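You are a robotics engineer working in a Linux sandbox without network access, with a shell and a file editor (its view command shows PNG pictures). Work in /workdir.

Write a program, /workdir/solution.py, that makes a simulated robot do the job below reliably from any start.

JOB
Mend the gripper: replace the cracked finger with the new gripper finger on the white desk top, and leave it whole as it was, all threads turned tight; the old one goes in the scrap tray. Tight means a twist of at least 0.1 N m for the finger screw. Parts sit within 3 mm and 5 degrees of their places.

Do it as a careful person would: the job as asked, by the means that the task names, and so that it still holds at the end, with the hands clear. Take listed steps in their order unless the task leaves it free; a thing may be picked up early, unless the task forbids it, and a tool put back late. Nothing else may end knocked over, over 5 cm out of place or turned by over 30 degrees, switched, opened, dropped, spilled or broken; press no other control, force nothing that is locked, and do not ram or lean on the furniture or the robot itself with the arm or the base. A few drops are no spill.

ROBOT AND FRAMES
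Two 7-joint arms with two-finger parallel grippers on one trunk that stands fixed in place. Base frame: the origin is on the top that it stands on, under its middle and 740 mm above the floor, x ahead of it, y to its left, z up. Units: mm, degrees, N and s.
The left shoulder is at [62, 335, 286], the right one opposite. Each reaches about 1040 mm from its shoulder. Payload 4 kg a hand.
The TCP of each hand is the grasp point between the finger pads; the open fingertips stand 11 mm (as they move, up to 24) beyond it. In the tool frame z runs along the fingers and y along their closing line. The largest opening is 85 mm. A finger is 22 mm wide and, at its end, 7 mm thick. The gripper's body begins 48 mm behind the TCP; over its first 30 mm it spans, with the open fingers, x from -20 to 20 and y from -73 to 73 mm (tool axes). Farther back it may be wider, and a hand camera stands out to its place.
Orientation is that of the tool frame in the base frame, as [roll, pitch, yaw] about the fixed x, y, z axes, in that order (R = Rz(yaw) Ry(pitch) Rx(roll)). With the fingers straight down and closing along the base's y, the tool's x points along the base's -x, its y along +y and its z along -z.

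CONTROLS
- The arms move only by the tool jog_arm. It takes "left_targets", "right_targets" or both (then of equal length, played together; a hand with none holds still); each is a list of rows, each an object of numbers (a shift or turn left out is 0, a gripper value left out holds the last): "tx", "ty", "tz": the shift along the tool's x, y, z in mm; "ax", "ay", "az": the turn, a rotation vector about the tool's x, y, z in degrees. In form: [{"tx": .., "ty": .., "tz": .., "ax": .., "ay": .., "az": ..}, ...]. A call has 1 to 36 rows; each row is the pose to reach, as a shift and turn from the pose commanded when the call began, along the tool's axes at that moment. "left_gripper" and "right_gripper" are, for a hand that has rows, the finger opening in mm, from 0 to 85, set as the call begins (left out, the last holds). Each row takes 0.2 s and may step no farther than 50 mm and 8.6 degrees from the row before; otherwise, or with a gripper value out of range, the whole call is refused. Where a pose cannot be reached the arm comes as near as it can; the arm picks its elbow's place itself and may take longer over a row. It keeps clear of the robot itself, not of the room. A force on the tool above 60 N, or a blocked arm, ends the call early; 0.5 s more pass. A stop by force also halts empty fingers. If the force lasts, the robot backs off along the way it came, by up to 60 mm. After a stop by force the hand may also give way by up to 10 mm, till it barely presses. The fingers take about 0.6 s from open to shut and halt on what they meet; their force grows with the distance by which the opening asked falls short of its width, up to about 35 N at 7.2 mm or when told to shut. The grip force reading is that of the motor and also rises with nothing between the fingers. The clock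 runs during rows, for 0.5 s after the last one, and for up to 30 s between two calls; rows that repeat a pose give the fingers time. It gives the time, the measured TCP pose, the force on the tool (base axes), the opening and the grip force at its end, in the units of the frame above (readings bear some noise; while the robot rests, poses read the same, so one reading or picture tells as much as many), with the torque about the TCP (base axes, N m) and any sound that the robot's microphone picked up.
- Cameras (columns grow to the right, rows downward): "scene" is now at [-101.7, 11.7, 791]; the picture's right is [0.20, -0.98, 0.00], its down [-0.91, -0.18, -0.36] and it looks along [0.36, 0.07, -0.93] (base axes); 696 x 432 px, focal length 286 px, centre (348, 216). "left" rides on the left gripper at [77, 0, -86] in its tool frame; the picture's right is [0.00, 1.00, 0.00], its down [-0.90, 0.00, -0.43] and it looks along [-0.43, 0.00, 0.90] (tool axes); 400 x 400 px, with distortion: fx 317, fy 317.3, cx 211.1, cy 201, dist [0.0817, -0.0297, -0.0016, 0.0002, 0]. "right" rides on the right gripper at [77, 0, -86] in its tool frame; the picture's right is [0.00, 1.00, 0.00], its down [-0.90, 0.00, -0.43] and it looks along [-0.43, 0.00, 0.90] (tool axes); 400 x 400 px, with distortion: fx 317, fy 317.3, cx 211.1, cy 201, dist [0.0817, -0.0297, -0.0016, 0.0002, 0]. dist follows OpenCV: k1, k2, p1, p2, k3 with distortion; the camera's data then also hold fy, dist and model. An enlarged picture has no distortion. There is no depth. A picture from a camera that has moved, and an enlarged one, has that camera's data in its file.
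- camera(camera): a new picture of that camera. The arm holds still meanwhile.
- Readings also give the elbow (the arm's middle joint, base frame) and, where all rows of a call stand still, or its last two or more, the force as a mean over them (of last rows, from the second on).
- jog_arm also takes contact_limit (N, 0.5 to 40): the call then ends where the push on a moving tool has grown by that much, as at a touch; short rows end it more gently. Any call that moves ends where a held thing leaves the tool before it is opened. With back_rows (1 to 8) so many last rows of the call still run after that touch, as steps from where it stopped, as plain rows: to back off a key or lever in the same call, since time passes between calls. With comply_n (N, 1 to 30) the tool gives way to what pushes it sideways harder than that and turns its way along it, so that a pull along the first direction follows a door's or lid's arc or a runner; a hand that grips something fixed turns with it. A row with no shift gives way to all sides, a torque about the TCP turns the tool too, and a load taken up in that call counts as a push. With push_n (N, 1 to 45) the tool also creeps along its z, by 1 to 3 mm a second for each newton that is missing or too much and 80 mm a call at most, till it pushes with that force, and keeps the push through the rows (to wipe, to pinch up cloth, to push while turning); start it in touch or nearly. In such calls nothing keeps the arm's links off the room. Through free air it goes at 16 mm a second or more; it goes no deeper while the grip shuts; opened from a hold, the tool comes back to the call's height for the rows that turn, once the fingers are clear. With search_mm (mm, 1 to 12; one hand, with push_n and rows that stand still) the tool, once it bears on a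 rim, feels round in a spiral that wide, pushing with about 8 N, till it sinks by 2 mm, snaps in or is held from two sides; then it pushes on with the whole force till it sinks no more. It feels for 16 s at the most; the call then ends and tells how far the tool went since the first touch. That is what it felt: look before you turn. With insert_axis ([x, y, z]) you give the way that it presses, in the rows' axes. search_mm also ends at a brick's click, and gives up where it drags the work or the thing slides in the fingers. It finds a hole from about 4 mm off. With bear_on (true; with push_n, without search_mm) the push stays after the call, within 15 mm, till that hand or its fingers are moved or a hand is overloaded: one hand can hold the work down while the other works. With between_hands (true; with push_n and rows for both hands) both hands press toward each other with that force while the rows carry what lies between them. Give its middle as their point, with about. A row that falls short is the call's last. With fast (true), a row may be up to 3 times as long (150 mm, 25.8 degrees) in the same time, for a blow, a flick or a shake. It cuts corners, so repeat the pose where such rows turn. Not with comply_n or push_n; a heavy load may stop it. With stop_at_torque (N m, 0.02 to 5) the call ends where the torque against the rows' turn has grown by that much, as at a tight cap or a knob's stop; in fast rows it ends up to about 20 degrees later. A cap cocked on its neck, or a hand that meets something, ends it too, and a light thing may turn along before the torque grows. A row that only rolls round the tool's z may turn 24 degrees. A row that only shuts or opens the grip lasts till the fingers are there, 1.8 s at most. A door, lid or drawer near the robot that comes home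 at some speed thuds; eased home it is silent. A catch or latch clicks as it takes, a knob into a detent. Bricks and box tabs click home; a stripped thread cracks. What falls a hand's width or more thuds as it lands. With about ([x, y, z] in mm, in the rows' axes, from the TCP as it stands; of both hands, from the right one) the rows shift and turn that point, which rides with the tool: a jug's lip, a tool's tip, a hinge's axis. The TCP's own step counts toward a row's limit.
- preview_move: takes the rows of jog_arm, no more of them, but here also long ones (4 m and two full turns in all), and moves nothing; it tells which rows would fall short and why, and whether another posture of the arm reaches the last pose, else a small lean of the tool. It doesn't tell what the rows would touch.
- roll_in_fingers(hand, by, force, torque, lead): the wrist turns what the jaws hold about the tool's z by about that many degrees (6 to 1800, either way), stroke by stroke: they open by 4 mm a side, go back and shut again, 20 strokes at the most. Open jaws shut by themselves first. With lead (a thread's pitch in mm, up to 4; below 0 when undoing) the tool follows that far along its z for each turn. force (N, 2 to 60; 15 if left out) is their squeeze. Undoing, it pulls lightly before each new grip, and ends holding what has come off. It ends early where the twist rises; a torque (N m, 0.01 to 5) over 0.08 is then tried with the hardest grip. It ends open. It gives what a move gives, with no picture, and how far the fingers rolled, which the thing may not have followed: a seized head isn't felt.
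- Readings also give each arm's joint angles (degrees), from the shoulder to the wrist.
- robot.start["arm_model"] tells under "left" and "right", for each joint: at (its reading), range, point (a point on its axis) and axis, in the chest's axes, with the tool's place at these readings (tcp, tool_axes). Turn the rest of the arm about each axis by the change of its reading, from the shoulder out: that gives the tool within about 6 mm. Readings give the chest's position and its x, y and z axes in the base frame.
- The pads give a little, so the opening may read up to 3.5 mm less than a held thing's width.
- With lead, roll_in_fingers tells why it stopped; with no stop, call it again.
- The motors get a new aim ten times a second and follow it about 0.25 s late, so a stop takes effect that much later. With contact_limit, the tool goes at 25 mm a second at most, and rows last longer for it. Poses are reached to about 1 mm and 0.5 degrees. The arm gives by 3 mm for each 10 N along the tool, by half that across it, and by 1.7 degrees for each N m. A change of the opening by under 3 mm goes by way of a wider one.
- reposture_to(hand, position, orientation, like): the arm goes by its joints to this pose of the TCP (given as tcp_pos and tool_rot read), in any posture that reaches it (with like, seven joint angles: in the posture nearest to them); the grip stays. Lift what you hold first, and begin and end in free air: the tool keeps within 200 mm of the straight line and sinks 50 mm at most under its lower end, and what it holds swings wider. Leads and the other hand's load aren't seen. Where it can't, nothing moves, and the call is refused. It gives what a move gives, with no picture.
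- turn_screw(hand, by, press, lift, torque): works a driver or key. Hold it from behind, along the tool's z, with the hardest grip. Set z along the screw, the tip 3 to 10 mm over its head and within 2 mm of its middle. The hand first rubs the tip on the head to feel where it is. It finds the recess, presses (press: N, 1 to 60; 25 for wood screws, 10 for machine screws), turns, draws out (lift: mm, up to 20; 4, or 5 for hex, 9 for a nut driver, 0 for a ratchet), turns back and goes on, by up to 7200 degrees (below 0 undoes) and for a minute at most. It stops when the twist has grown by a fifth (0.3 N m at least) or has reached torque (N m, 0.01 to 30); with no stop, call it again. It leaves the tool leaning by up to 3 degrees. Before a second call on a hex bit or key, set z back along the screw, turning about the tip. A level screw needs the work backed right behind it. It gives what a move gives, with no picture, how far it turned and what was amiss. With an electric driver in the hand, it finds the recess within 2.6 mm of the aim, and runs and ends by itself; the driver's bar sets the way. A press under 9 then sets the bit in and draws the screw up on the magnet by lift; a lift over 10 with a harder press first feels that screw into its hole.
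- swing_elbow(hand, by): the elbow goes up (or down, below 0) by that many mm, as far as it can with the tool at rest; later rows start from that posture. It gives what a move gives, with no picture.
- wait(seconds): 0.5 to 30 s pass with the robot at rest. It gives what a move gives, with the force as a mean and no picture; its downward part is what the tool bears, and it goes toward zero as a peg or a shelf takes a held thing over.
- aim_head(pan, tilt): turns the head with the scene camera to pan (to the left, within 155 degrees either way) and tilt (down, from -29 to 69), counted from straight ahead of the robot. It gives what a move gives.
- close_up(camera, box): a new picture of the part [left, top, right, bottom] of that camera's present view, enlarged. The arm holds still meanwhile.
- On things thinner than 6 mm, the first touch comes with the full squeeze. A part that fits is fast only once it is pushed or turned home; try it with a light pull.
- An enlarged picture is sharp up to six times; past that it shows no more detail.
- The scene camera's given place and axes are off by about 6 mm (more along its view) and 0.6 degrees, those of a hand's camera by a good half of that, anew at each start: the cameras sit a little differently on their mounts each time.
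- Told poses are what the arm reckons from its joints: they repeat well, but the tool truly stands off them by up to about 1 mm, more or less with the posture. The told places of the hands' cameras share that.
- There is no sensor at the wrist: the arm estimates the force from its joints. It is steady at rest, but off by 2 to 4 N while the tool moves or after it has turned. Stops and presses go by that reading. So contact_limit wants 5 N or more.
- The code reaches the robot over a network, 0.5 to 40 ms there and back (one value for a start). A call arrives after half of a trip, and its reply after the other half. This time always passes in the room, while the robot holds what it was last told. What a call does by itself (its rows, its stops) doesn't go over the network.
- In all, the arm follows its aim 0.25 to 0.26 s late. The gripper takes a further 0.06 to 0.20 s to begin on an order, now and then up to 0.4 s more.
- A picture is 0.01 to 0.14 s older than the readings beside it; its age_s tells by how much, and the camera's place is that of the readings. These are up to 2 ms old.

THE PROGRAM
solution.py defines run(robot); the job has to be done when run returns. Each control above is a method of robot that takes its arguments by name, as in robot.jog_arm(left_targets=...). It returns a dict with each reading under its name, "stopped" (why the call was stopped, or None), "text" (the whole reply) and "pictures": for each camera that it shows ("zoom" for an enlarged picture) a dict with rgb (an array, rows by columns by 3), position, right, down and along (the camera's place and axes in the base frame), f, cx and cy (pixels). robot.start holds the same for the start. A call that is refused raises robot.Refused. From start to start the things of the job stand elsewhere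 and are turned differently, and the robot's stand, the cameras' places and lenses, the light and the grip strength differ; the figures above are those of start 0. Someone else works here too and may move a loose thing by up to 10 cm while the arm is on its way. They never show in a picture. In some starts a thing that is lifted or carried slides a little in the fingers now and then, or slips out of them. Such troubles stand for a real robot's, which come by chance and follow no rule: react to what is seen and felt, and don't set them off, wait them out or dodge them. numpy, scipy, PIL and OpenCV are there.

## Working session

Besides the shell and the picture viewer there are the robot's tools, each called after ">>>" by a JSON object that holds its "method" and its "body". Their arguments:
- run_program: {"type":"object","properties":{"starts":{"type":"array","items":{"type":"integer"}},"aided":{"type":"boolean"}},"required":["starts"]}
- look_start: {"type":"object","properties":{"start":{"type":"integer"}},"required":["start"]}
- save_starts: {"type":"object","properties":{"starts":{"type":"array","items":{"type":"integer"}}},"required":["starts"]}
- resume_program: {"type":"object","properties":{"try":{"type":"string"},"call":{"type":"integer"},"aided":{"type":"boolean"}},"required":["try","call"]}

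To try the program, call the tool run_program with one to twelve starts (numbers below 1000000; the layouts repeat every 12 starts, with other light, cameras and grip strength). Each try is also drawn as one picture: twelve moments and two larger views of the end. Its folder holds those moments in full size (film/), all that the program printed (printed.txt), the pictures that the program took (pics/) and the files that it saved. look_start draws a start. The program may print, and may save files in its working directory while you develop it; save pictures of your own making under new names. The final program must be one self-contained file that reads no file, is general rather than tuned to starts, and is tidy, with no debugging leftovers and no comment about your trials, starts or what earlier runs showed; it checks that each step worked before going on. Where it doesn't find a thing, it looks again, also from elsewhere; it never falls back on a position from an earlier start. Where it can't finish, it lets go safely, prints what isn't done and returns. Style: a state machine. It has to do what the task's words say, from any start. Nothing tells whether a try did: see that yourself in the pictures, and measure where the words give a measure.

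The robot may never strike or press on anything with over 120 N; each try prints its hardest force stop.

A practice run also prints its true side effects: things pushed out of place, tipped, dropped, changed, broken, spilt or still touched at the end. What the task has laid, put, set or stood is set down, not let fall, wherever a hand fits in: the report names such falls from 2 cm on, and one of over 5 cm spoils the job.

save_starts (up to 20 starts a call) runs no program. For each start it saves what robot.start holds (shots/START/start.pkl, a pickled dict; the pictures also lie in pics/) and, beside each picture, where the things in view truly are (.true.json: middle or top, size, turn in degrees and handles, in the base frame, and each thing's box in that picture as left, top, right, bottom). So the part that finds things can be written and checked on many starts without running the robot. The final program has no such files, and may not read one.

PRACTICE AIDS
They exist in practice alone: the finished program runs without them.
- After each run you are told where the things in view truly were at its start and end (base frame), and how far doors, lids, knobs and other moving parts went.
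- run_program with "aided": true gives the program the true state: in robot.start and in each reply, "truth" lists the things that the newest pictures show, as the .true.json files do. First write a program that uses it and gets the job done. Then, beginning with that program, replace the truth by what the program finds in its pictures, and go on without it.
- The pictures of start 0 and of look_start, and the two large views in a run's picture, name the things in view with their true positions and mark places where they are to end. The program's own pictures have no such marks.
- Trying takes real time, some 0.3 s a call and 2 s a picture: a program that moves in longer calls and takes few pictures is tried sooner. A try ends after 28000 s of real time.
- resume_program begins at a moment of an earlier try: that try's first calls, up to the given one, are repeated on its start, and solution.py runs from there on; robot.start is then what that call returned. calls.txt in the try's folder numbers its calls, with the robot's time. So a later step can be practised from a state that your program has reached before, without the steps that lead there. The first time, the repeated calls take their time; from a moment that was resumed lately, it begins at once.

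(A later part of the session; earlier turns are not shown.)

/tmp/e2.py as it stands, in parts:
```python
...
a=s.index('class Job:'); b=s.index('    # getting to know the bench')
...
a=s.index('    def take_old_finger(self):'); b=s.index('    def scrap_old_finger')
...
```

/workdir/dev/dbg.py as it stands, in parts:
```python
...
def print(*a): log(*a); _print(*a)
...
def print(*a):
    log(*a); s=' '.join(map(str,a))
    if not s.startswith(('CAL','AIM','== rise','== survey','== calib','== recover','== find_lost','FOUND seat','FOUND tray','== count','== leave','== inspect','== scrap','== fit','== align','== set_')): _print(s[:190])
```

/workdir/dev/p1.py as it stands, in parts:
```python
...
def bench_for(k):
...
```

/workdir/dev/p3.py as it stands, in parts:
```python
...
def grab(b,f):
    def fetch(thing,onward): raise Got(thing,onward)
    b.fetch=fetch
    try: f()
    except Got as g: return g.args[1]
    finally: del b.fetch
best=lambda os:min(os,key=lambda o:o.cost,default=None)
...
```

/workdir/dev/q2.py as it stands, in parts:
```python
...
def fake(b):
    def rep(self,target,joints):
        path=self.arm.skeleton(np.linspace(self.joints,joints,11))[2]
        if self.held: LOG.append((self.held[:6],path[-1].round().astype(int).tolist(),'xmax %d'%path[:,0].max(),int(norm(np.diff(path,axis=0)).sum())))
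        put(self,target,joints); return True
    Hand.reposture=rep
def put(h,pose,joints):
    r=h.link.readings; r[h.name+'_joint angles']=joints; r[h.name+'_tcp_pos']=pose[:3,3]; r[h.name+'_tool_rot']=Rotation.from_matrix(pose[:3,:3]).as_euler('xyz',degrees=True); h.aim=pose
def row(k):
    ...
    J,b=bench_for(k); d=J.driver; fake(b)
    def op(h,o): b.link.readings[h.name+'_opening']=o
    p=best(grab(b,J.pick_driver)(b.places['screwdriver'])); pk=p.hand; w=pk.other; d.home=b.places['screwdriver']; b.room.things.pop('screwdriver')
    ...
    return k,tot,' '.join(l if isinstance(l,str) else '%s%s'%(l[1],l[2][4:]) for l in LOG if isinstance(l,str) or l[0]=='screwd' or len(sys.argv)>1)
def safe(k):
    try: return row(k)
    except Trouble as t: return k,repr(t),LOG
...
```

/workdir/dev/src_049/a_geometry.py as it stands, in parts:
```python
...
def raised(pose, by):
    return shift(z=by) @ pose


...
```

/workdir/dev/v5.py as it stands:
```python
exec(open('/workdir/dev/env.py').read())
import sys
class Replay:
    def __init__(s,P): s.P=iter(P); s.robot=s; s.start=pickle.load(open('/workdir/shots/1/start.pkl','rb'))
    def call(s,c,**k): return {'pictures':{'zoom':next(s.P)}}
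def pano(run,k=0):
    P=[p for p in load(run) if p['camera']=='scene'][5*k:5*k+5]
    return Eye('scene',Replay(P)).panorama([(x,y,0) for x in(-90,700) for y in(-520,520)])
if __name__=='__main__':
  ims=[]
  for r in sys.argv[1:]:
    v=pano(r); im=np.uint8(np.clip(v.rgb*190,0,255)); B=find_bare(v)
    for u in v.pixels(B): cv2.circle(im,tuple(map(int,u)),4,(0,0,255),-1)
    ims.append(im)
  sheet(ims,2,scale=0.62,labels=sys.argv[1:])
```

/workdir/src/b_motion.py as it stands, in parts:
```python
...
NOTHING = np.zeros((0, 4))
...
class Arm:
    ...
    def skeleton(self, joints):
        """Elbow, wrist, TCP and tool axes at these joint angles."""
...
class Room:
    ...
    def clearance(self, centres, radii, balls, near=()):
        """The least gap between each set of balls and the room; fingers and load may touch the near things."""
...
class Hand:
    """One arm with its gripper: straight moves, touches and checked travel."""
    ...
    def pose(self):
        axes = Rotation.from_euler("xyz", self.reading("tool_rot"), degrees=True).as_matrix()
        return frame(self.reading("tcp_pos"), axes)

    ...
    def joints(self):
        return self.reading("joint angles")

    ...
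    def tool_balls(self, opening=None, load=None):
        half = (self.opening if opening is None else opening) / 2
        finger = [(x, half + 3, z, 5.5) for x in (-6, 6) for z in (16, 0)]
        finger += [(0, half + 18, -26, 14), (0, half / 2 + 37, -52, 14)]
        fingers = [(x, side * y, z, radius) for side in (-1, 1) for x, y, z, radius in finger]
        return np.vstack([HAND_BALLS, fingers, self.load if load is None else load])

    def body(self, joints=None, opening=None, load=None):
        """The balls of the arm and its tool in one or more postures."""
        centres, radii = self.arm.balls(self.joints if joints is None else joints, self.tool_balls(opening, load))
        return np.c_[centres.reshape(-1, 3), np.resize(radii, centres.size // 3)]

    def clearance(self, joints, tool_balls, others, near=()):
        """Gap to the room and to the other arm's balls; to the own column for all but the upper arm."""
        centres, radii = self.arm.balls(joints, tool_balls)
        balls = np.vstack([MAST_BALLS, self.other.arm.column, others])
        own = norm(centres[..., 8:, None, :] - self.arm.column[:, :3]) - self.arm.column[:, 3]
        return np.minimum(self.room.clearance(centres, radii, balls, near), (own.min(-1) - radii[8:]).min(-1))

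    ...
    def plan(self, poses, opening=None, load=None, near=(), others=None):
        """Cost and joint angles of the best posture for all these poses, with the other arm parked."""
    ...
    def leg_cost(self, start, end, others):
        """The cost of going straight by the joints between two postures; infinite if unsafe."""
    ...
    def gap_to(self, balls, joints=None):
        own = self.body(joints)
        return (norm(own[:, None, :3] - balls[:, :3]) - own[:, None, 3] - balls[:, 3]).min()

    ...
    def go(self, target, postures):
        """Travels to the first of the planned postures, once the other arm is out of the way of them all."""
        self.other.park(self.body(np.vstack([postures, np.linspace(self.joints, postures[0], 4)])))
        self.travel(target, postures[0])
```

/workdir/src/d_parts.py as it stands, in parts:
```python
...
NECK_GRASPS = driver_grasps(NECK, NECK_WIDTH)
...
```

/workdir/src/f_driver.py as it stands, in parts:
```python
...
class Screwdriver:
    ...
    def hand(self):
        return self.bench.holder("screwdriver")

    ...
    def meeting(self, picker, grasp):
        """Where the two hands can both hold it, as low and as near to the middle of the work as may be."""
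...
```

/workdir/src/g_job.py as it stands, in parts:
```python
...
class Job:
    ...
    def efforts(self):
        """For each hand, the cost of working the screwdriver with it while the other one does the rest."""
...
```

```bash
cd /workdir && cat dev/p3.py dev/p1.py dev/p2.py | cut -c1-260; time python3 dev/q2.py
```

```text
exec(open('/workdir/dev/p2.py').read())
def L(g): g=g.pose; return 'az%d lean %d'%(0 if g[1,1]<0 else 180,round(np.degrees(np.arctan2(-g[0,2],-g[2,2]))))
class Got(Exception): pass
def grab(b,f):
    def fetch(thing,onward): raise Got(thing,onward)
    b.fetch=fetch
    try: f()
    except Got as g: return g.args[1]
    finally: del b.fetch
best=lambda os:min(os,key=lambda o:o.cost,default=None)
f=lambda o:'%s %.1f %s'%(o.hand.name[0],o.cost,L(o.detail)) if o else None
def row(k):
    J,b=bench_for(k); t=time.time(); d=J.driver
    if k in(2,3) and 0: del b.seats[b.hands[1]]
    p=best(grab(b,J.pick_driver)(b.places['screwdriver'])); w=p.hand.other
    w.held='screwdriver'; w.grasp=d.rear_grasp; b.room.things.pop('screwdriver'); d.home=b.places['screwdriver']
    o=best(grab(b,J.take_old_finger)(b.places['seat']))
    place=min(J.tray_places(b.places['tray']),key=lambda c:c[0]+way_down(o.hand,c[1],o.detail,['old finger']).cost)[1]
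    b.note('old finger',place)
    n=best(J.new_finger_ways(b.places['new finger']))
    st=''
    if n is None or not np.isfinite(n.cost):
        s=best(b.stopovers('new finger',b.places['new finger'],J.new_finger_ways)); st='stop '+f(s)
    b.room.things.pop('new finger'); b.note('new finger',b.places['seat'])
    S=[]
    for i in (1,0): S.append(best(J.screw_ways(place,i))); J.filled.add(i)
    J.filled=set()
    return (k,'pick',f(p),'| old',f(o),'yaw %d'%heading(place[:3,0]),'| new',f(n),st,'| screws',f(S[0]),f(S[1]),'| looks',[round(least(foot_views(h,b.places['seat'])),1) for h in b.hands],round(least(foot_views(S[0].hand,place)),1),
      'corner',[round(least(J.way_to_seat(h,'screw',g) for g in CORNER_PINCHES),1) for h in b.hands],round(time.time()-t,1))
if __name__=='__main__':
    from multiprocessing import Pool
    for r in Pool(4).imap(row,range(12)): print(*r)
exec(open('/workdir/dev/v5.py').read().split("if __name__")[0])
import time,os
class Fake:
    start=pickle.load(open('/workdir/shots/1/start.pkl','rb'))
PANO={0:'046_start48',1:'046_start49',2:'046_start50',3:'046_start63',4:'046_start64',5:'046_start53',6:'045_start54',7:'045_start55',8:'046_start68',9:'045_start57',10:'045_start58',11:'046_start59'}
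def bare_for(k):
    f='/workdir/pics/bare%d.npy'%k
    if not os.path.exists(f): np.save(f,find_bare(pano(PANO[k])))
    return np.load(f)
def bench_for(k):
    J=Job(Fake); b=J.bench; C,N,Dr,H,T=LAYOUTS[k]
    b.note('seat',level((*C[:2],74),C[2])); b.note('new finger',level((*N[:2],0),N[2])); b.note('tray',level((*T[:2],0),T[2]))
    b.note('screwdriver',level((*Dr[:2],13),Dr[2])@shift(-12)@turn(y=3)@shift(-90))
    b.room.claim(b.room.things); bare=bare_for(k); b.room.bare=b.bare=bare; b.note('old finger',b.places['seat'])
    for h in b.hands:
        b.seats[h]=b.places['seat']; b.link.readings[h.name+'_joint angles']=j=h.plan([h.home])[1][0]
        b.link.readings[h.name+'_tcp_pos']=h.home[:3,3]; b.link.readings[h.name+'_tool_rot']=Rotation.from_matrix(h.home[:3,:3]).as_euler('xyz',degrees=True); h.aim=h.pose
    return J,b
exec(open('/workdir/dev/p1.py').read())
def why(h,b,poses,opening,load=NOTHING,ignore=()):
    joints=h.arm.postures(np.array(poses)); st=h.arm.strain(joints).max(0)+np.repeat(SWIVELS**2*2,2)
    cost,j=h.plan(poses,opening=opening,load=load,near=ignore)
    if not np.isfinite(cost): j=joints[:,np.argmin(st)]
    if np.isnan(j).any(): return 'out of reach'
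    tb=h.tool_balls(opening,load); c,r=h.arm.balls(j,tb)
    H=c[...,2]
    G={'unknown':np.max([H-LOW_ROOM,0.9*(95+0.45*H-look_up(b.room.remote,c)),look_up(b.room.bare,c)-8],0),'desk':np.where(np.arange(len(r))<BODY,H,999),'sides':np.minimum(c[...,1]-b.room.sides[0],b.room.sides[1]-c[...,1])}
    for n,boxes in list(b.room.things.items())+[('mastb',MAST_BOXES)]:
        for i,(pose,half) in enumerate(boxes):
            G[n+str(i)]=norm(np.maximum(np.abs(apply(inverse(pose),c))-half,0))
            if n in ignore: G[n+str(i)][...,BODY:]=999
    for n,balls in (('mast',MAST_BALLS),('ocol',h.other.arm.column),('oup',h.other.arm.upright),('own',h.arm.column)):
        G[n]=(norm(c[...,None,:]-balls[:,:3])-balls[:,3]).min(-1)
    G['own'][...,:8]=999
    L=sorted(((g-r).min(),n,np.unravel_index((g-r).argmin(),g.shape)) for n,g in G.items())[:3]
    return 'cost %.1f strain %.1f'%(cost,h.arm.strain(j).max()),[(np.round(float(g)),n,tuple(map(int,i))) for g,n,i in L],j[-1].round()
0 {'screwd': 2376, 'old fi': 329, 'new fi': 287, 'screw': 821} [194, 100, 183] 210 [181, 24, 257] 195 |hover [137, 10, 438] 204 [110, 78, 320] 137 |old [110, 89, 348] 110 [162, 15, 388] 161 [167, -168, 369] 182 [196, -297, 419] 200 [225, -425, 470] 227 [300, -330, 470] 300 |new |screw |screw |hover [253, -228, 432] 300 [205, -126, 395] 252 [110, 78, 320] 205 |back [110, 89, 348] 110 [141, 9, 413] 140 [205, -8, 268] 204 [194, 100, 183] 195 [207, 177, 110] 210
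1 {'screwd': 2041, 'old fi': 365, 'new fi': 306, 'screw': 832} [184, -123, 219] 204 [220, -26, 243] 220 |hover [229, -29, 386] 237 [190, -78, 320] 228 |old [190, -89, 348] 190 [207, 168, 369] 231 [216, 296, 420] 225 [225, 425, 470] 232 |new |screw |screw |hover [216, 299, 432] 231 [207, 173, 395] 224 [190, -78, 320] 233 |back [197, 6, 270] 224 [184, -123, 219] 220 [204, -221, 110] 204
2 {'screwd': 2467, 'old fi': 338, 'new fi': 225, 'screw': 692} [287, -63, 271] 296 [218, 25, 246] 287 |hover [195, -74, 282] 200 [277, -188, 365] 277 [190, -278, 320] 277 |old [207, -357, 369] 209 [225, -425, 470] 225 |new |screw |screw [155, -495, 470] 224 |hover [173, -386, 395] 176 [190, -278, 320] 196 |back [273, -196, 339] 273 [195, -77, 269] 273 [197, -6, 270] 199 [287, -63, 271] 287 [177, -433, 109] 296
3 Blocked('no clear way for the left arm') []
4 {'screwd': 2065, 'old fi': 375, 'screw': 841} [267, -240, 228] 267 [204, -59, 222] 267 [189, 31, 260] 204 |hover [195, -151, 389] 205 [190, -178, 320] 195 |old [207, -307, 369] 216 [225, -425, 470] 230 |new |screw |screw |hover [207, -302, 395] 230 [190, -178, 320] 215 |back [194, -160, 364] 193 [205, -9, 265] 205 [204, -59, 222] 204 [267, -240, 228] 267 [249, -329, 108] 267
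5 {'screwd': 2934, 'old fi': 332, 'new fi': 327, 'screw': 786} [202, -161, 326] 233 [192, -64, 224] 213 [178, -30, 262] 193 |hover [158, 10, 418] 205 [190, -78, 320] 190 |old [190, -89, 348] 190 [207, 168, 369] 231 [216, 296, 420] 225 [225, 425, 470] 232 |new [300, 330, 470] 300 |screw [225, 425, 470] 300 |screw |hover [216, 299, 432] 231 [207, 173, 395] 224 [190, -78, 320] 233 |back [190, -89, 348] 190 [158, 13, 394] 189 [205, 9, 265] 205 [192, -64, 224] 193 [202, -161, 326] 213 [233, -165, 110] 233
6 {'screwd': 1993, 'old fi': 323, 'new fi': 274, 'screw': 755} [218, -267, 189] 218 [170, -93, 280] 218 [177, 27, 259] 176 |hover [195, -151, 389] 205 [190, -178, 320] 195 |old [207, -307, 369] 216 [225, -425, 470] 230 |new |screw |screw |hover [207, -302, 395] 230 [190, -178, 320] 215 |back [194, -160, 364] 193 [205, -9, 265] 205 [170, -93, 280] 176 [218, -267, 189] 218 [218, -267, 109] 218
7 {'screwd': 1983, 'old fi': 365, 'screw': 836} [139, -107, 280] 138 [180, 27, 263] 179 |hover [164, -137, 387] 205 [140, -128, 320] 163 |old [161, -211, 318] 161 [182, -282, 369] 182 [225, -425, 470] 228 |new |screw |screw |hover [182, -277, 395] 229 [140, -128, 320] 189 |back [162, -146, 361] 161 [205, -9, 265] 205 [139, -107, 280] 179 [79, -218, 109] 138
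8 {'screwd': 2280, 'old fi': 356, 'new fi': 424, 'screw': 817} [411, 265, 230] 417 [400, 79, 287] 419 [354, -33, 243] 399 |hover [372, 162, 404] 373 [410, 178, 320] 409 |old [348, 324, 369] 410 [285, 460, 470] 347 |new |screw |screw |hover [348, 319, 395] 347 [410, 178, 320] 409 |back [410, 189, 348] 412 [369, 83, 338] 410 [350, 7, 270] 368 [400, 79, 287] 399 [411, 265, 230] 419 [417, 355, 110] 417
9 {'screwd': 2267, 'old fi': 323, 'new fi': 316, 'screw': 799} [166, -103, 230] 204 [217, -29, 239] 216 |hover [229, -29, 386] 237 [190, -78, 320] 228 |old [190, -89, 348] 190 [207, 168, 369] 231 [216, 296, 420] 225 [225, 425, 470] 232 |new [300, 330, 470] 300 |screw [225, 425, 470] 300 |screw |hover [216, 299, 432] 231 [207, 173, 395] 224 [190, -78, 320] 233 |back [197, 6, 270] 224 [166, -103, 230] 216 [205, -185, 108] 204
10 {'screwd': 2466, 'old fi': 327, 'new fi': 249, 'screw': 847} [215, 124, 183] 248 [181, 24, 257] 214 |hover [137, 10, 438] 204 [110, 78, 320] 137 |old [110, 89, 348] 110 [162, 15, 388] 161 [167, -168, 369] 182 [196, -297, 419] 200 [225, -425, 470] 227 [300, -330, 470] 300 |new |screw |screw |hover [253, -228, 432] 300 [205, -126, 395] 252 [110, 78, 320] 205 |back [110, 89, 348] 110 [141, 9, 413] 140 [205, -8, 268] 204 [215, 124, 183] 214 [249, 225, 110] 248
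11 Trouble('the hands cannot meet to pass the screwdriver') []
real	0m41.241s
user	1m9.982s
sys	0m0.354s
```

```bash
cd /workdir && head -30 dev/v5.py | cut -c1-220; head -20 dev/env.py | cut -c1-200; diff dev/src_049/f_driver.py src/f_driver.py; diff dev/src_049/d_parts.py src/d_parts.py
```

```text
exec(open('/workdir/dev/env.py').read())
import sys
class Replay:
    def __init__(s,P): s.P=iter(P); s.robot=s; s.start=pickle.load(open('/workdir/shots/1/start.pkl','rb'))
    def call(s,c,**k): return {'pictures':{'zoom':next(s.P)}}
def pano(run,k=0):
    P=[p for p in load(run) if p['camera']=='scene'][5*k:5*k+5]
    return Eye('scene',Replay(P)).panorama([(x,y,0) for x in(-90,700) for y in(-520,520)])
if __name__=='__main__':
  ims=[]
  for r in sys.argv[1:]:
    v=pano(r); im=np.uint8(np.clip(v.rgb*190,0,255)); B=find_bare(v)
    for u in v.pixels(B): cv2.circle(im,tuple(map(int,u)),4,(0,0,255),-1)
    ims.append(im)
  sheet(ims,2,scale=0.62,labels=sys.argv[1:])
import sys; sys.path.insert(0,'/workdir/dev')
import glob as _g
for _f in sorted(_g.glob('/workdir/src/*.py')): exec(compile(open(_f).read(),_f,'exec'))
from data import *
np.set_printoptions(precision=2,suppress=True,linewidth=190)
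def tool(p,h=None):
    h=h or p['camera']; r=p['readings']; return frame(r[h+'_tcp_pos'],Rotation.from_euler('xyz',r[h+'_tool_rot'],degrees=True).as_matrix())
def white_of(P,cam):
    W=[]
    for p in P:
        if p['camera']==cam and p['f']<400:
            rgb=p['rgb'].reshape(-1,3).astype(np.float32)+4; b=rgb[rgb[:,1]>=np.percentile(rgb[:,1],70)]; W.append(np.median(b/b[:,1:2],axis=0))
    return np.median(W,axis=0) if W else np.float32([1.05,1,0.9])
def views(run,corr=None):
    P=load(run); W={c:white_of(P,c) for c in('scene','left','right')}
    for p in P: p['white']=W[p['camera']]
    return P
def V(p,c=np.eye(4)): return View(p,c,p['white'])
def snapshot(path):
    import io
103,111c103,106
<     def pick_up(self, by_neck, from_behind):
<         """Lifts it. The two functions give the cost of what follows each kind of grasp, for a hand and a grasp."""
<         def onward(pose):
<             for grasps, sequel in ((NECK_GRASPS, by_neck), (REAR_GRASPS, from_behind)):
<                 for pick in self.bench.picks("screwdriver", pose, grasps):
<                     yield dearer(pick, sequel(pick.hand, pick.detail))
< 
<         hand = self.bench.fetch("screwdriver", onward)
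<         self.tip = np.array(TIP_AT_PALM)
---
>     def pick_up(self, sequel):
>         """Lifts it by the neck; sequel gives the cost of what follows, for a hand and a grasp."""
>         hand = self.bench.fetch("screwdriver", lambda pose: [
>             dearer(pick, sequel(pick.hand, pick.detail)) for pick in self.bench.picks("screwdriver", pose, NECK_GRASPS)])
127c122,123
<             raise Trouble("the screwdriver's handle does not enter the jaws")
---
>             self.bench.put_aside(picker)
>             raise Trouble("the screwdriver's handle did not enter the jaws")
26c26
< def handle_grasps(along, width):
---
> def driver_grasps(along, width, penalty=0.0):
28,29c28,30
<     return joined(either_way(shift(x=along) @ turn(x=roll) @ turn(y=pitch - DRIVER_DIP), 15 + abs(roll) / 7 + abs(pitch) / 14,
<                              width, (pitch / 20) ** 2 + (roll / 12) ** 2)
---
>     back = FINGERTIP - min(width, 9)
>     return joined(either_way(shift(x=along) @ turn(x=roll) @ turn(y=pitch - DRIVER_DIP), back + abs(roll) / 7 + abs(pitch) / 14,
>                              width, penalty + (pitch / 20) ** 2 + (roll / 12) ** 2)
59,63c60,64
< # The screwdriver: by its neck, so that the other hand can take it; from behind, to work it; and in any way at all.
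< NECK_WIDTH, HANDLE_WIDTH = 27.0, 33.5
< NECK_GRASPS = handle_grasps(NECK, NECK_WIDTH)
< REAR_GRASPS = joined(either_way(shift(x=42) @ turn(y=-90) @ turn(z=roll), 0, HANDLE_WIDTH, 3) for roll in (0, 45, 90, 135))
< DRIVER_GRASPS = NECK_GRASPS + [grasp for along in (30, 55) for grasp in handle_grasps(along, HANDLE_WIDTH) if grasp.penalty < 3]
---
> # The screwdriver: by its neck, so that the other hand can take it; a fallen one also by its grip or its shaft.
> NECK_WIDTH, HANDLE_WIDTH, SHAFT_WIDTH = 27.0, 33.5, 6.5
> NECK_GRASPS = driver_grasps(NECK, NECK_WIDTH)
> DRIVER_GRASPS = joined([NECK_GRASPS, driver_grasps(22, HANDLE_WIDTH), driver_grasps(52, HANDLE_WIDTH),
>                         driver_grasps(130, SHAFT_WIDTH, 6), driver_grasps(170, SHAFT_WIDTH, 9)])
```

```bash
cd /workdir && cat > dev/q3.py <<'EOF'
exec(open('/workdir/dev/q2.py').read().split("def safe")[0])
import traceback
# L11
J,b=bench_for(11); d=J.driver; fake(b); LOG=[]
print(J.efforts())
opts=sorted(grab(b,J.pick_driver)(b.places['screwdriver']),key=lambda o:o.cost)
for o in opts[:6]: print(o.hand.name,round(o.cost,1),o.detail.pose[:3,:3].round(2).tolist())
d.home=b.places['screwdriver']; b.room.things.pop('screwdriver')
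for o in opts[:6]:
    try:
        t=time.time(); n,r=d.meeting(o.hand,o.detail); print('ok',n.cost,r.cost,n.poses[1][:3,3],time.time()-t)
    except Trouble as t: print(t)
print(b.room.middle, b.room.sides, LAYOUTS[11])
J,b=bench_for(3); d=J.driver; fake(b); LOG=[]
print(LAYOUTS[3])
p=best(grab(b,J.pick_driver)(b.places['screwdriver'])); pk=p.hand; w=pk.other; d.home=b.places['screwdriver']; b.room.things.pop('screwdriver')
put(pk,p.poses[2],p.joints[2]); pk.held='screwdriver'; pk.grasp=p.detail; b.link.readings[pk.name+'_opening']=27
print(pk.name,p.poses[2][:3,3],p.joints[2])
neck,rear=d.meeting(pk,pk.grasp); print(neck.poses[1][:3,3],neck.joints,rear.poses[1][:3,3],rear.joints)
try:
    pk.go(neck.poses[1],neck.joints[1:])
except Trouble: traceback.print_exc()
print(w.pose[:3,3],w.joints)
EOF
python3 dev/q3.py
```

```text
{<__main__.Hand object at 0x7f4b0ae88590>: np.float64(8.613072398062569), <__main__.Hand object at 0x7f4b25668a50>: np.float64(0.055483685497361865)}
left 2.3 [[-0.89, 0.0, 0.45], [0.0, 1.0, 0.0], [-0.45, 0.0, -0.89]]
left 2.3 [[0.97, -0.0, 0.26], [0.0, -1.0, -0.0], [0.26, 0.0, -0.97]]
left 2.6 [[0.97, -0.0, 0.26], [0.06, -0.97, -0.23], [0.25, 0.24, -0.94]]
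left 2.6 [[0.89, -0.0, 0.45], [0.0, -1.0, -0.0], [0.45, 0.0, -0.89]]
left 2.6 [[-0.97, 0.0, 0.26], [0.0, 1.0, 0.0], [-0.26, 0.0, -0.97]]
left 3.1 [[-0.97, 0.0, 0.26], [-0.06, 0.97, -0.23], [-0.25, -0.24, -0.94]]
the hands cannot meet to pass the screwdriver
ok 4.051889947896456 0.2363340062844675 [180.01  21.67 253.99] 0.10319018363952637
ok 3.9974669632988094 0.23633617435871304 [181.29  24.07 256.51] 0.09985828399658203
ok 3.8671095561399023 0.2363340062844675 [181.63  19.23 255.93] 0.12660598754882812
ok 3.7372652987066655 0.48767237009348524 [185.03  25.93 262.94] 0.12369346618652344
ok 3.9237210350011487 0.23634043181902678 [181.29  24.07 256.51] 0.1063840389251709
[110.  20.   5.] (np.float64(-600.0), np.float64(640.0)) ((110, 69, 90), (222, -95, -131), (226, 225, 161), (244, 67, 103), (53, -170, 95))
((190, -269, -90), (309, -158, -145), (110, -446, -23), (76, -143, -81), (211, 25, 62))
left [ 110.15 -436.2   109.66] [ 72.49  76.61  -0.    17.83 -36.51  82.25 -40.91]
[221.57 -48.92 259.66] [[114.71   5.34   0.   128.83  63.2   64.07  84.83]
 [102.82  11.9    0.   131.85  76.    53.41  77.57]] [255.44 -89.42 265.07] [[-27.17  25.84 -21.82 113.83 -39.99  88.33 -37.22]
 [-17.05  26.32 -21.84 124.82 -48.68  74.77 -32.35]]
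[ 285.27 -460.2   430.  ] [-30.    -7.13   0.    90.49   0.    96.64  -0.  ]Traceback (most recent call last):
  File "/workdir/dev/q3.py", line 21, in <module>
    pk.go(neck.poses[1],neck.joints[1:])
    ~~~~~^^^^^^^^^^^^^^^^^^^^^^^^^^^^^^^
  File "/workdir/src/b_motion.py", line 440, in go
    self.travel(target, postures[0])
    ~~~~~~~~~~~^^^^^^^^^^^^^^^^^^^^^
  File "/workdir/src/b_motion.py", line 404, in travel
    raise Blocked(f"no clear way for the {self.name} arm")
Blocked: no clear way for the left arm
```

```bash
cd /workdir && cat > dev/q3.py <<'EOF'
exec(open('/workdir/dev/q2.py').read().split("def safe")[0])
import traceback
J,b=bench_for(11); d=J.driver; fake(b); LOG=[]
d.home=b.places['screwdriver']; b.room.things.pop('screwdriver')
G=[(p,r,a) for p in (0, -12, 12, -24, 24, -34, 34) for r in (0, -14, 14, -28, 28) for a in (0,180)]
if 0:
  for g,n in zip(NECK_GRASPS,G):
    if n[1]<0: continue
    try:
        t=time.time(); a,r=d.meeting(b.hands[0],g); print(n,'ok',round(a.cost+r.cost,1),a.poses[1][:3,3],round(time.time()-t,1))
    except Trouble as e: print(n,e,round(time.time()-t,1))
J,b=bench_for(3); d=J.driver; fake(b); LOG=[]
print(J.efforts())
opts=sorted(grab(b,J.pick_driver)(b.places['screwdriver']),key=lambda o:o.cost)
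for o in opts[:6]: print(o.hand.name,round(o.cost,1),G[NECK_GRASPS.index(o.detail)])
print([ (round(o.cost,1)) for o in opts if o.hand.name=='right'][:4])
p=opts[0]; pk=p.hand; w=pk.other; d.home=b.places['screwdriver']
pk.go(p.poses[0],p.joints); print('other at',w.pose[:3,3])
b.room.things.pop('screwdriver')
put(pk,p.poses[2],p.joints[2]); pk.held='screwdriver'; pk.grasp=p.detail; b.link.readings[pk.name+'_opening']=27
neck,rear=d.meeting(pk,pk.grasp)
for pose in w.parkings:
    c,j=w.plan([pose],others=NOTHING)
    if np.isfinite(c):
        others=w.body(j[0]); path=np.linspace(pk.joints,neck.joints[1],21)
        print(pose[:3,3],round(c,1),pk.leg_cost(pk.joints,neck.joints[1],others),pk.clearance(path,pk.tool_balls(),others).round()[::2], round(w.gap_to(pk.body(path),j[0])))
tcp=pk.arm.skeleton(path)[2]; print(tcp[::2].round())
print(pk.clearance(path,pk.tool_balls(),NOTHING).round()[::2])
EOF
sed -i 's/^if 0:/if 1:/' dev/q3.py; python3 dev/q3.py
```

```text
(0, 0, 0) ok 4.5 [189.37  31.06 259.96] 0.1
(0, 0, 180) ok 4.4 [183.6   28.41 261.23] 0.1
(0, 14, 0) ok 4.4 [210.68  27.5  243.72] 0.1
(0, 14, 180) ok 4.3 [180.48  27.33 262.8 ] 0.1
(0, 28, 0) ok 4.3 [198.34  33.18 250.1 ] 0.1
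(0, 28, 180) ok 4.3 [198.34  33.18 250.1 ] 0.1
(-12, 0, 0) ok 4.3 [180.01  21.67 253.99] 0.1
(-12, 0, 180) ok 4.2 [185.03  25.93 262.94] 0.1
(-12, 14, 0) ok 4.1 [195.37  29.73 253.96] 0.1
(-12, 14, 180) ok 4.1 [195.37  29.73 253.96] 0.1
(-12, 28, 0) ok 4.1 [200.03  30.58 252.86] 0.1
(-12, 28, 180) ok 4.1 [200.03  30.58 252.86] 0.1
(12, 0, 0) ok 4.8 [176.55  27.38 259.14] 0.1
(12, 0, 180) ok 4.8 [176.55  27.38 259.14] 0.1
(12, 14, 0) ok 4.4 [211.1   30.04 241.  ] 0.1
(12, 14, 180) ok 4.6 [211.1   30.04 241.  ] 0.1
(12, 28, 0) ok 4.7 [196.07  38.14 256.71] 0.1
(12, 28, 180) ok 4.7 [196.07  38.14 256.71] 0.1
(-24, 0, 0) ok 4.1 [181.63  19.23 255.93] 0.1
(-24, 0, 180) the hands cannot meet to pass the screwdriver 13.5
(-24, 14, 0) ok 4.1 [196.69  26.73 256.1 ] 0.1
(-24, 14, 180) the hands cannot meet to pass the screwdriver 12.4
(-24, 28, 0) ok 4.1 [202.31  25.48 249.5 ] 0.1
(-24, 28, 180) the hands cannot meet to pass the screwdriver 10.0
(24, 0, 0) ok 5.4 [216.71  28.95 239.47] 0.1
(24, 0, 180) ok 5.8 [256.59 116.66 247.7 ] 0.2
(24, 14, 0) ok 5.6 [240.02  39.28 256.79] 0.1
(24, 14, 180) ok 5.6 [240.02  39.28 256.79] 0.1
(24, 28, 0) ok 4.7 [243.96  41.35 254.73] 0.1
(24, 28, 180) ok 4.7 [243.96  41.35 254.73] 0.1
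(-34, 0, 0) the hands cannot meet to pass the screwdriver 12.5
(-34, 0, 180) the hands cannot meet to pass the screwdriver 13.4
(-34, 14, 0) the hands cannot meet to pass the screwdriver 11.1
(-34, 14, 180) the hands cannot meet to pass the screwdriver 10.9
(-34, 28, 0) the hands cannot meet to pass the screwdriver 8.2
(-34, 28, 180) the hands cannot meet to pass the screwdriver 9.2
(34, 0, 0) ok 6.2 [256.31  38.56 245.32] 0.2
(34, 0, 180) ok 5.8 [256.31  38.56 305.32] 0.2
(34, 14, 0) ok 6.0 [210.48 -46.45 234.65] 0.2
(34, 14, 180) ok 6.0 [210.48  38.97 304.2 ] 0.2
(34, 28, 0) ok 5.5 [258.62  41.86 306.05] 0.3
(34, 28, 180) ok 5.7 [258.62  41.86 306.05] 0.3
{<__main__.Hand object at 0x7fe0acf711d0>: np.float64(9.42263498524062), <__main__.Hand object at 0x7fe0c77a68b0>: np.float64(0.9544198886685404)}
left 10.5 (24, -28, 0)
right 14.0 (24, 14, 0)
right 14.7 (34, 0, 0)
right 14.8 (24, 14, 180)
right 14.8 (34, 0, 180)
right 15.2 (34, 14, 180)
[np.float64(14.0), np.float64(14.7), np.float64(14.8), np.float64(14.8)]
other at [ 185.1  -546.71  430.  ]
[ 377.71 -291.2   430.  ] 0.4 inf [ 18. -38. -34. -35. -27. -17.   2.  37.  31.   7.  28.] -6
[ 300.1 -330.2  430. ] 0.5 inf [  8. -38. -34. -35. -27. -17.   2.  37.  31.   7.  28.] 8
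[ 285.27 -460.2   430.  ] 0.4 inf [ 18. -38. -34. -35. -27. -17.   2.  37.  31.   7.  28.] -1
[ 224.64 -425.2   430.  ] 0.6 inf [ 16. -38. -34. -35. -27. -17.   2.  37.  31.   7.  28.] -5
[ 185.1  -546.71  430.  ] 0.5 inf [ 18. -38. -34. -35. -27. -17.   2.  37.  31.   7.  28.] -13
[ 155.1  -494.74  430.  ] 0.6 inf [ 18. -38. -34. -35. -27. -21.   2.  37.  31.   7.  28.] -21
[  60.1 -570.2  430. ] 0.5 inf [ 18. -38. -34. -35. -27. -22.   2.  37.  31.   7.  28.] -26
[-104.44 -425.2   430.  ] 0.8 inf [ 18. -38. -34. -35. -47. -37.   2.  37.  31.   7.  28.] -50
[[ 110. -436.  110.]
 [ 114. -398.   97.]
 [ 123. -351.   94.]
 [ 139. -301.  101.]
 [ 158. -251.  118.]
 [ 179. -205.  142.]
 [ 199. -165.  170.]
 [ 215. -130.  199.]
 [ 225. -101.  226.]
 [ 227.  -75.  247.]
 [ 222.  -49.  260.]]
[ 18. -38. -34. -35. -27. -17.   2.  37.  31.   7.  28.]
```

```bash
cd /workdir && cat dev/sub.py; cat > dev/q3.py <<'EOF'
exec(open('/workdir/dev/q2.py').read().split("def safe")[0])
orig=Hand.park
def park(self,away):
    if self.held:
        L=[]
        for pose in self.parkings:
            pose=raised(pose,40); c,j=self.plan([pose],others=NOTHING)
            if np.isfinite(c): L.append('%s:%d'%(pose[:3,3].round().astype(int).tolist(),self.gap_to(away,j[0])))
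        print(' now',self.pose[:3,3].round(),round(self.gap_to(away)),*L)
    orig(self,away)
Hand.park=park
for k in (0,5,2): print(k); row(k)
EOF
python3 dev/q3.py
```

```text
def sub(path,a,b):
    path='/workdir/src/'+path if '/' not in path else path
    s=open(path).read(); assert s.count(a)==1,(path,a,s.count(a)); open(path,'w').write(s.replace(a,b))
0
 now [110.  89. 268.] -87 [378, -291, 470]:233 [300, -330, 470]:240 [285, -460, 470]:229 [225, -425, 470]:220 [155, -495, 470]:198 [-104, -425, 470]:190
 now [ 225. -425.  470.] 17 [378, -291, 470]:51 [300, -330, 470]:46 [285, -460, 470]:37 [225, -425, 470]:16 [155, -495, 470]:-11 [-104, -425, 470]:25
 now [ 300. -330.  470.] 46 [378, -291, 470]:51 [300, -330, 470]:46 [285, -460, 470]:37 [225, -425, 470]:16 [155, -495, 470]:-11 [-104, -425, 470]:5
 now [ 300. -330.  470.] 135 [378, -291, 470]:116 [300, -330, 470]:134 [285, -460, 470]:121 [225, -425, 470]:126 [155, -495, 470]:100 [-104, -425, 470]:67
 now [ 300. -330.  470.] 59 [378, -291, 470]:59 [300, -330, 470]:59 [285, -460, 470]:48 [225, -425, 470]:36 [155, -495, 470]:15 [-104, -425, 470]:27
 now [ 300. -330.  470.] 66 [378, -291, 470]:66 [300, -330, 470]:65 [285, -460, 470]:55 [225, -425, 470]:42 [155, -495, 470]:22 [-104, -425, 470]:33
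 now [ 300. -330.  470.] 73 [378, -291, 470]:68 [300, -330, 470]:72 [285, -460, 470]:61 [225, -425, 470]:52 [155, -495, 470]:29 [-104, -425, 470]:32
 now [ 300. -330.  470.] 79 [378, -291, 470]:75 [300, -330, 470]:78 [285, -460, 470]:67 [225, -425, 470]:57 [155, -495, 470]:35 [-104, -425, 470]:37
5
 now [190. -89. 268.] -76 [378, 291, 470]:248 [300, 330, 470]:259 [285, 460, 470]:255 [225, 425, 470]:254 [155, 494, 470]:229 [-104, 425, 470]:207
 now [225. 425. 470.] 107 [378, 291, 470]:84 [300, 330, 470]:42 [285, 460, 470]:111 [225, 425, 470]:107 [155, 494, 470]:103 [-104, 425, 470]:34
 now [225. 425. 470.] -2 [378, 291, 470]:24 [300, 330, 470]:21 [285, 460, 470]:11 [225, 425, 470]:-1 [155, 494, 470]:-26 [-104, 425, 470]:-32
 now [300. 330. 470.] 60 [378, 291, 470]:76 [300, 330, 470]:59 [285, 460, 470]:55 [225, 425, 470]:30 [155, 494, 470]:22 [-104, 425, 470]:43
 now [300. 330. 470.] 51 [378, 291, 470]:83 [300, 330, 470]:50 [285, 460, 470]:137 [225, 425, 470]:127 [155, 494, 470]:129 [-104, 425, 470]:72
 now [225. 425. 470.] 146 [378, 291, 470]:96 [300, 330, 470]:69 [285, 460, 470]:141 [225, 425, 470]:145 [155, 494, 470]:132 [-104, 425, 470]:82
 now [225. 425. 470.] 138 [378, 291, 470]:71 [300, 330, 470]:51 [285, 460, 470]:159 [225, 425, 470]:138 [155, 494, 470]:150 [-104, 425, 470]:92
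 now [225. 425. 470.] 157 [378, 291, 470]:86 [300, 330, 470]:71 [285, 460, 470]:163 [225, 425, 470]:157 [155, 494, 470]:146 [-104, 425, 470]:104
2
 now [ 190. -289.  268.] -53 [378, -291, 470]:39 [300, -330, 470]:45 [285, -460, 470]:57 [225, -425, 470]:71 [185, -547, 470]:51 [155, -495, 470]:62 [60, -570, 470]:40 [-104, -425, 470]:-15
 now [ 225. -425.  470.] 72 [378, -291, 470]:53 [300, -330, 470]:47 [285, -460, 470]:70 [225, -425, 470]:71 [185, -547, 470]:61 [155, -495, 470]:65 [60, -570, 470]:42 [-104, -425, 470]:-8
 now [ 225. -425.  470.] 138 [378, -291, 470]:138 [300, -330, 470]:152 [285, -460, 470]:138 [225, -425, 470]:137 [185, -547, 470]:123 [155, -495, 470]:105 [60, -570, 470]:106 [-104, -425, 470]:74
 now [ 225. -425.  470.] 71 [378, -291, 470]:39 [300, -330, 470]:45 [285, -460, 470]:57 [225, -425, 470]:71 [185, -547, 470]:51 [155, -495, 470]:62 [60, -570, 470]:40 [-104, -425, 470]:-15
 now [ 225. -425.  470.] 72 [378, -291, 470]:53 [300, -330, 470]:47 [285, -460, 470]:70 [225, -425, 470]:71 [185, -547, 470]:61 [155, -495, 470]:65 [60, -570, 470]:42 [-104, -425, 470]:-8
 now [ 225. -425.  470.] 48 [378, -291, 470]:38 [300, -330, 470]:28 [285, -460, 470]:59 [225, -425, 470]:47 [185, -547, 470]:51 [155, -495, 470]:59 [60, -570, 470]:35 [-104, -425, 470]:-12
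 now [ 225. -425.  470.] 56 [378, -291, 470]:42 [300, -330, 470]:48 [285, -460, 470]:60 [225, -425, 470]:56 [185, -547, 470]:52 [155, -495, 470]:60 [60, -570, 470]:38 [-104, -425, 470]:0
 now [ 225. -425.  470.] 29 [378, -291, 470]:30 [300, -330, 470]:16 [285, -460, 470]:54 [225, -425, 470]:29 [185, -547, 470]:47 [155, -495, 470]:54 [60, -570, 470]:30 [-104, -425, 470]:-19
```

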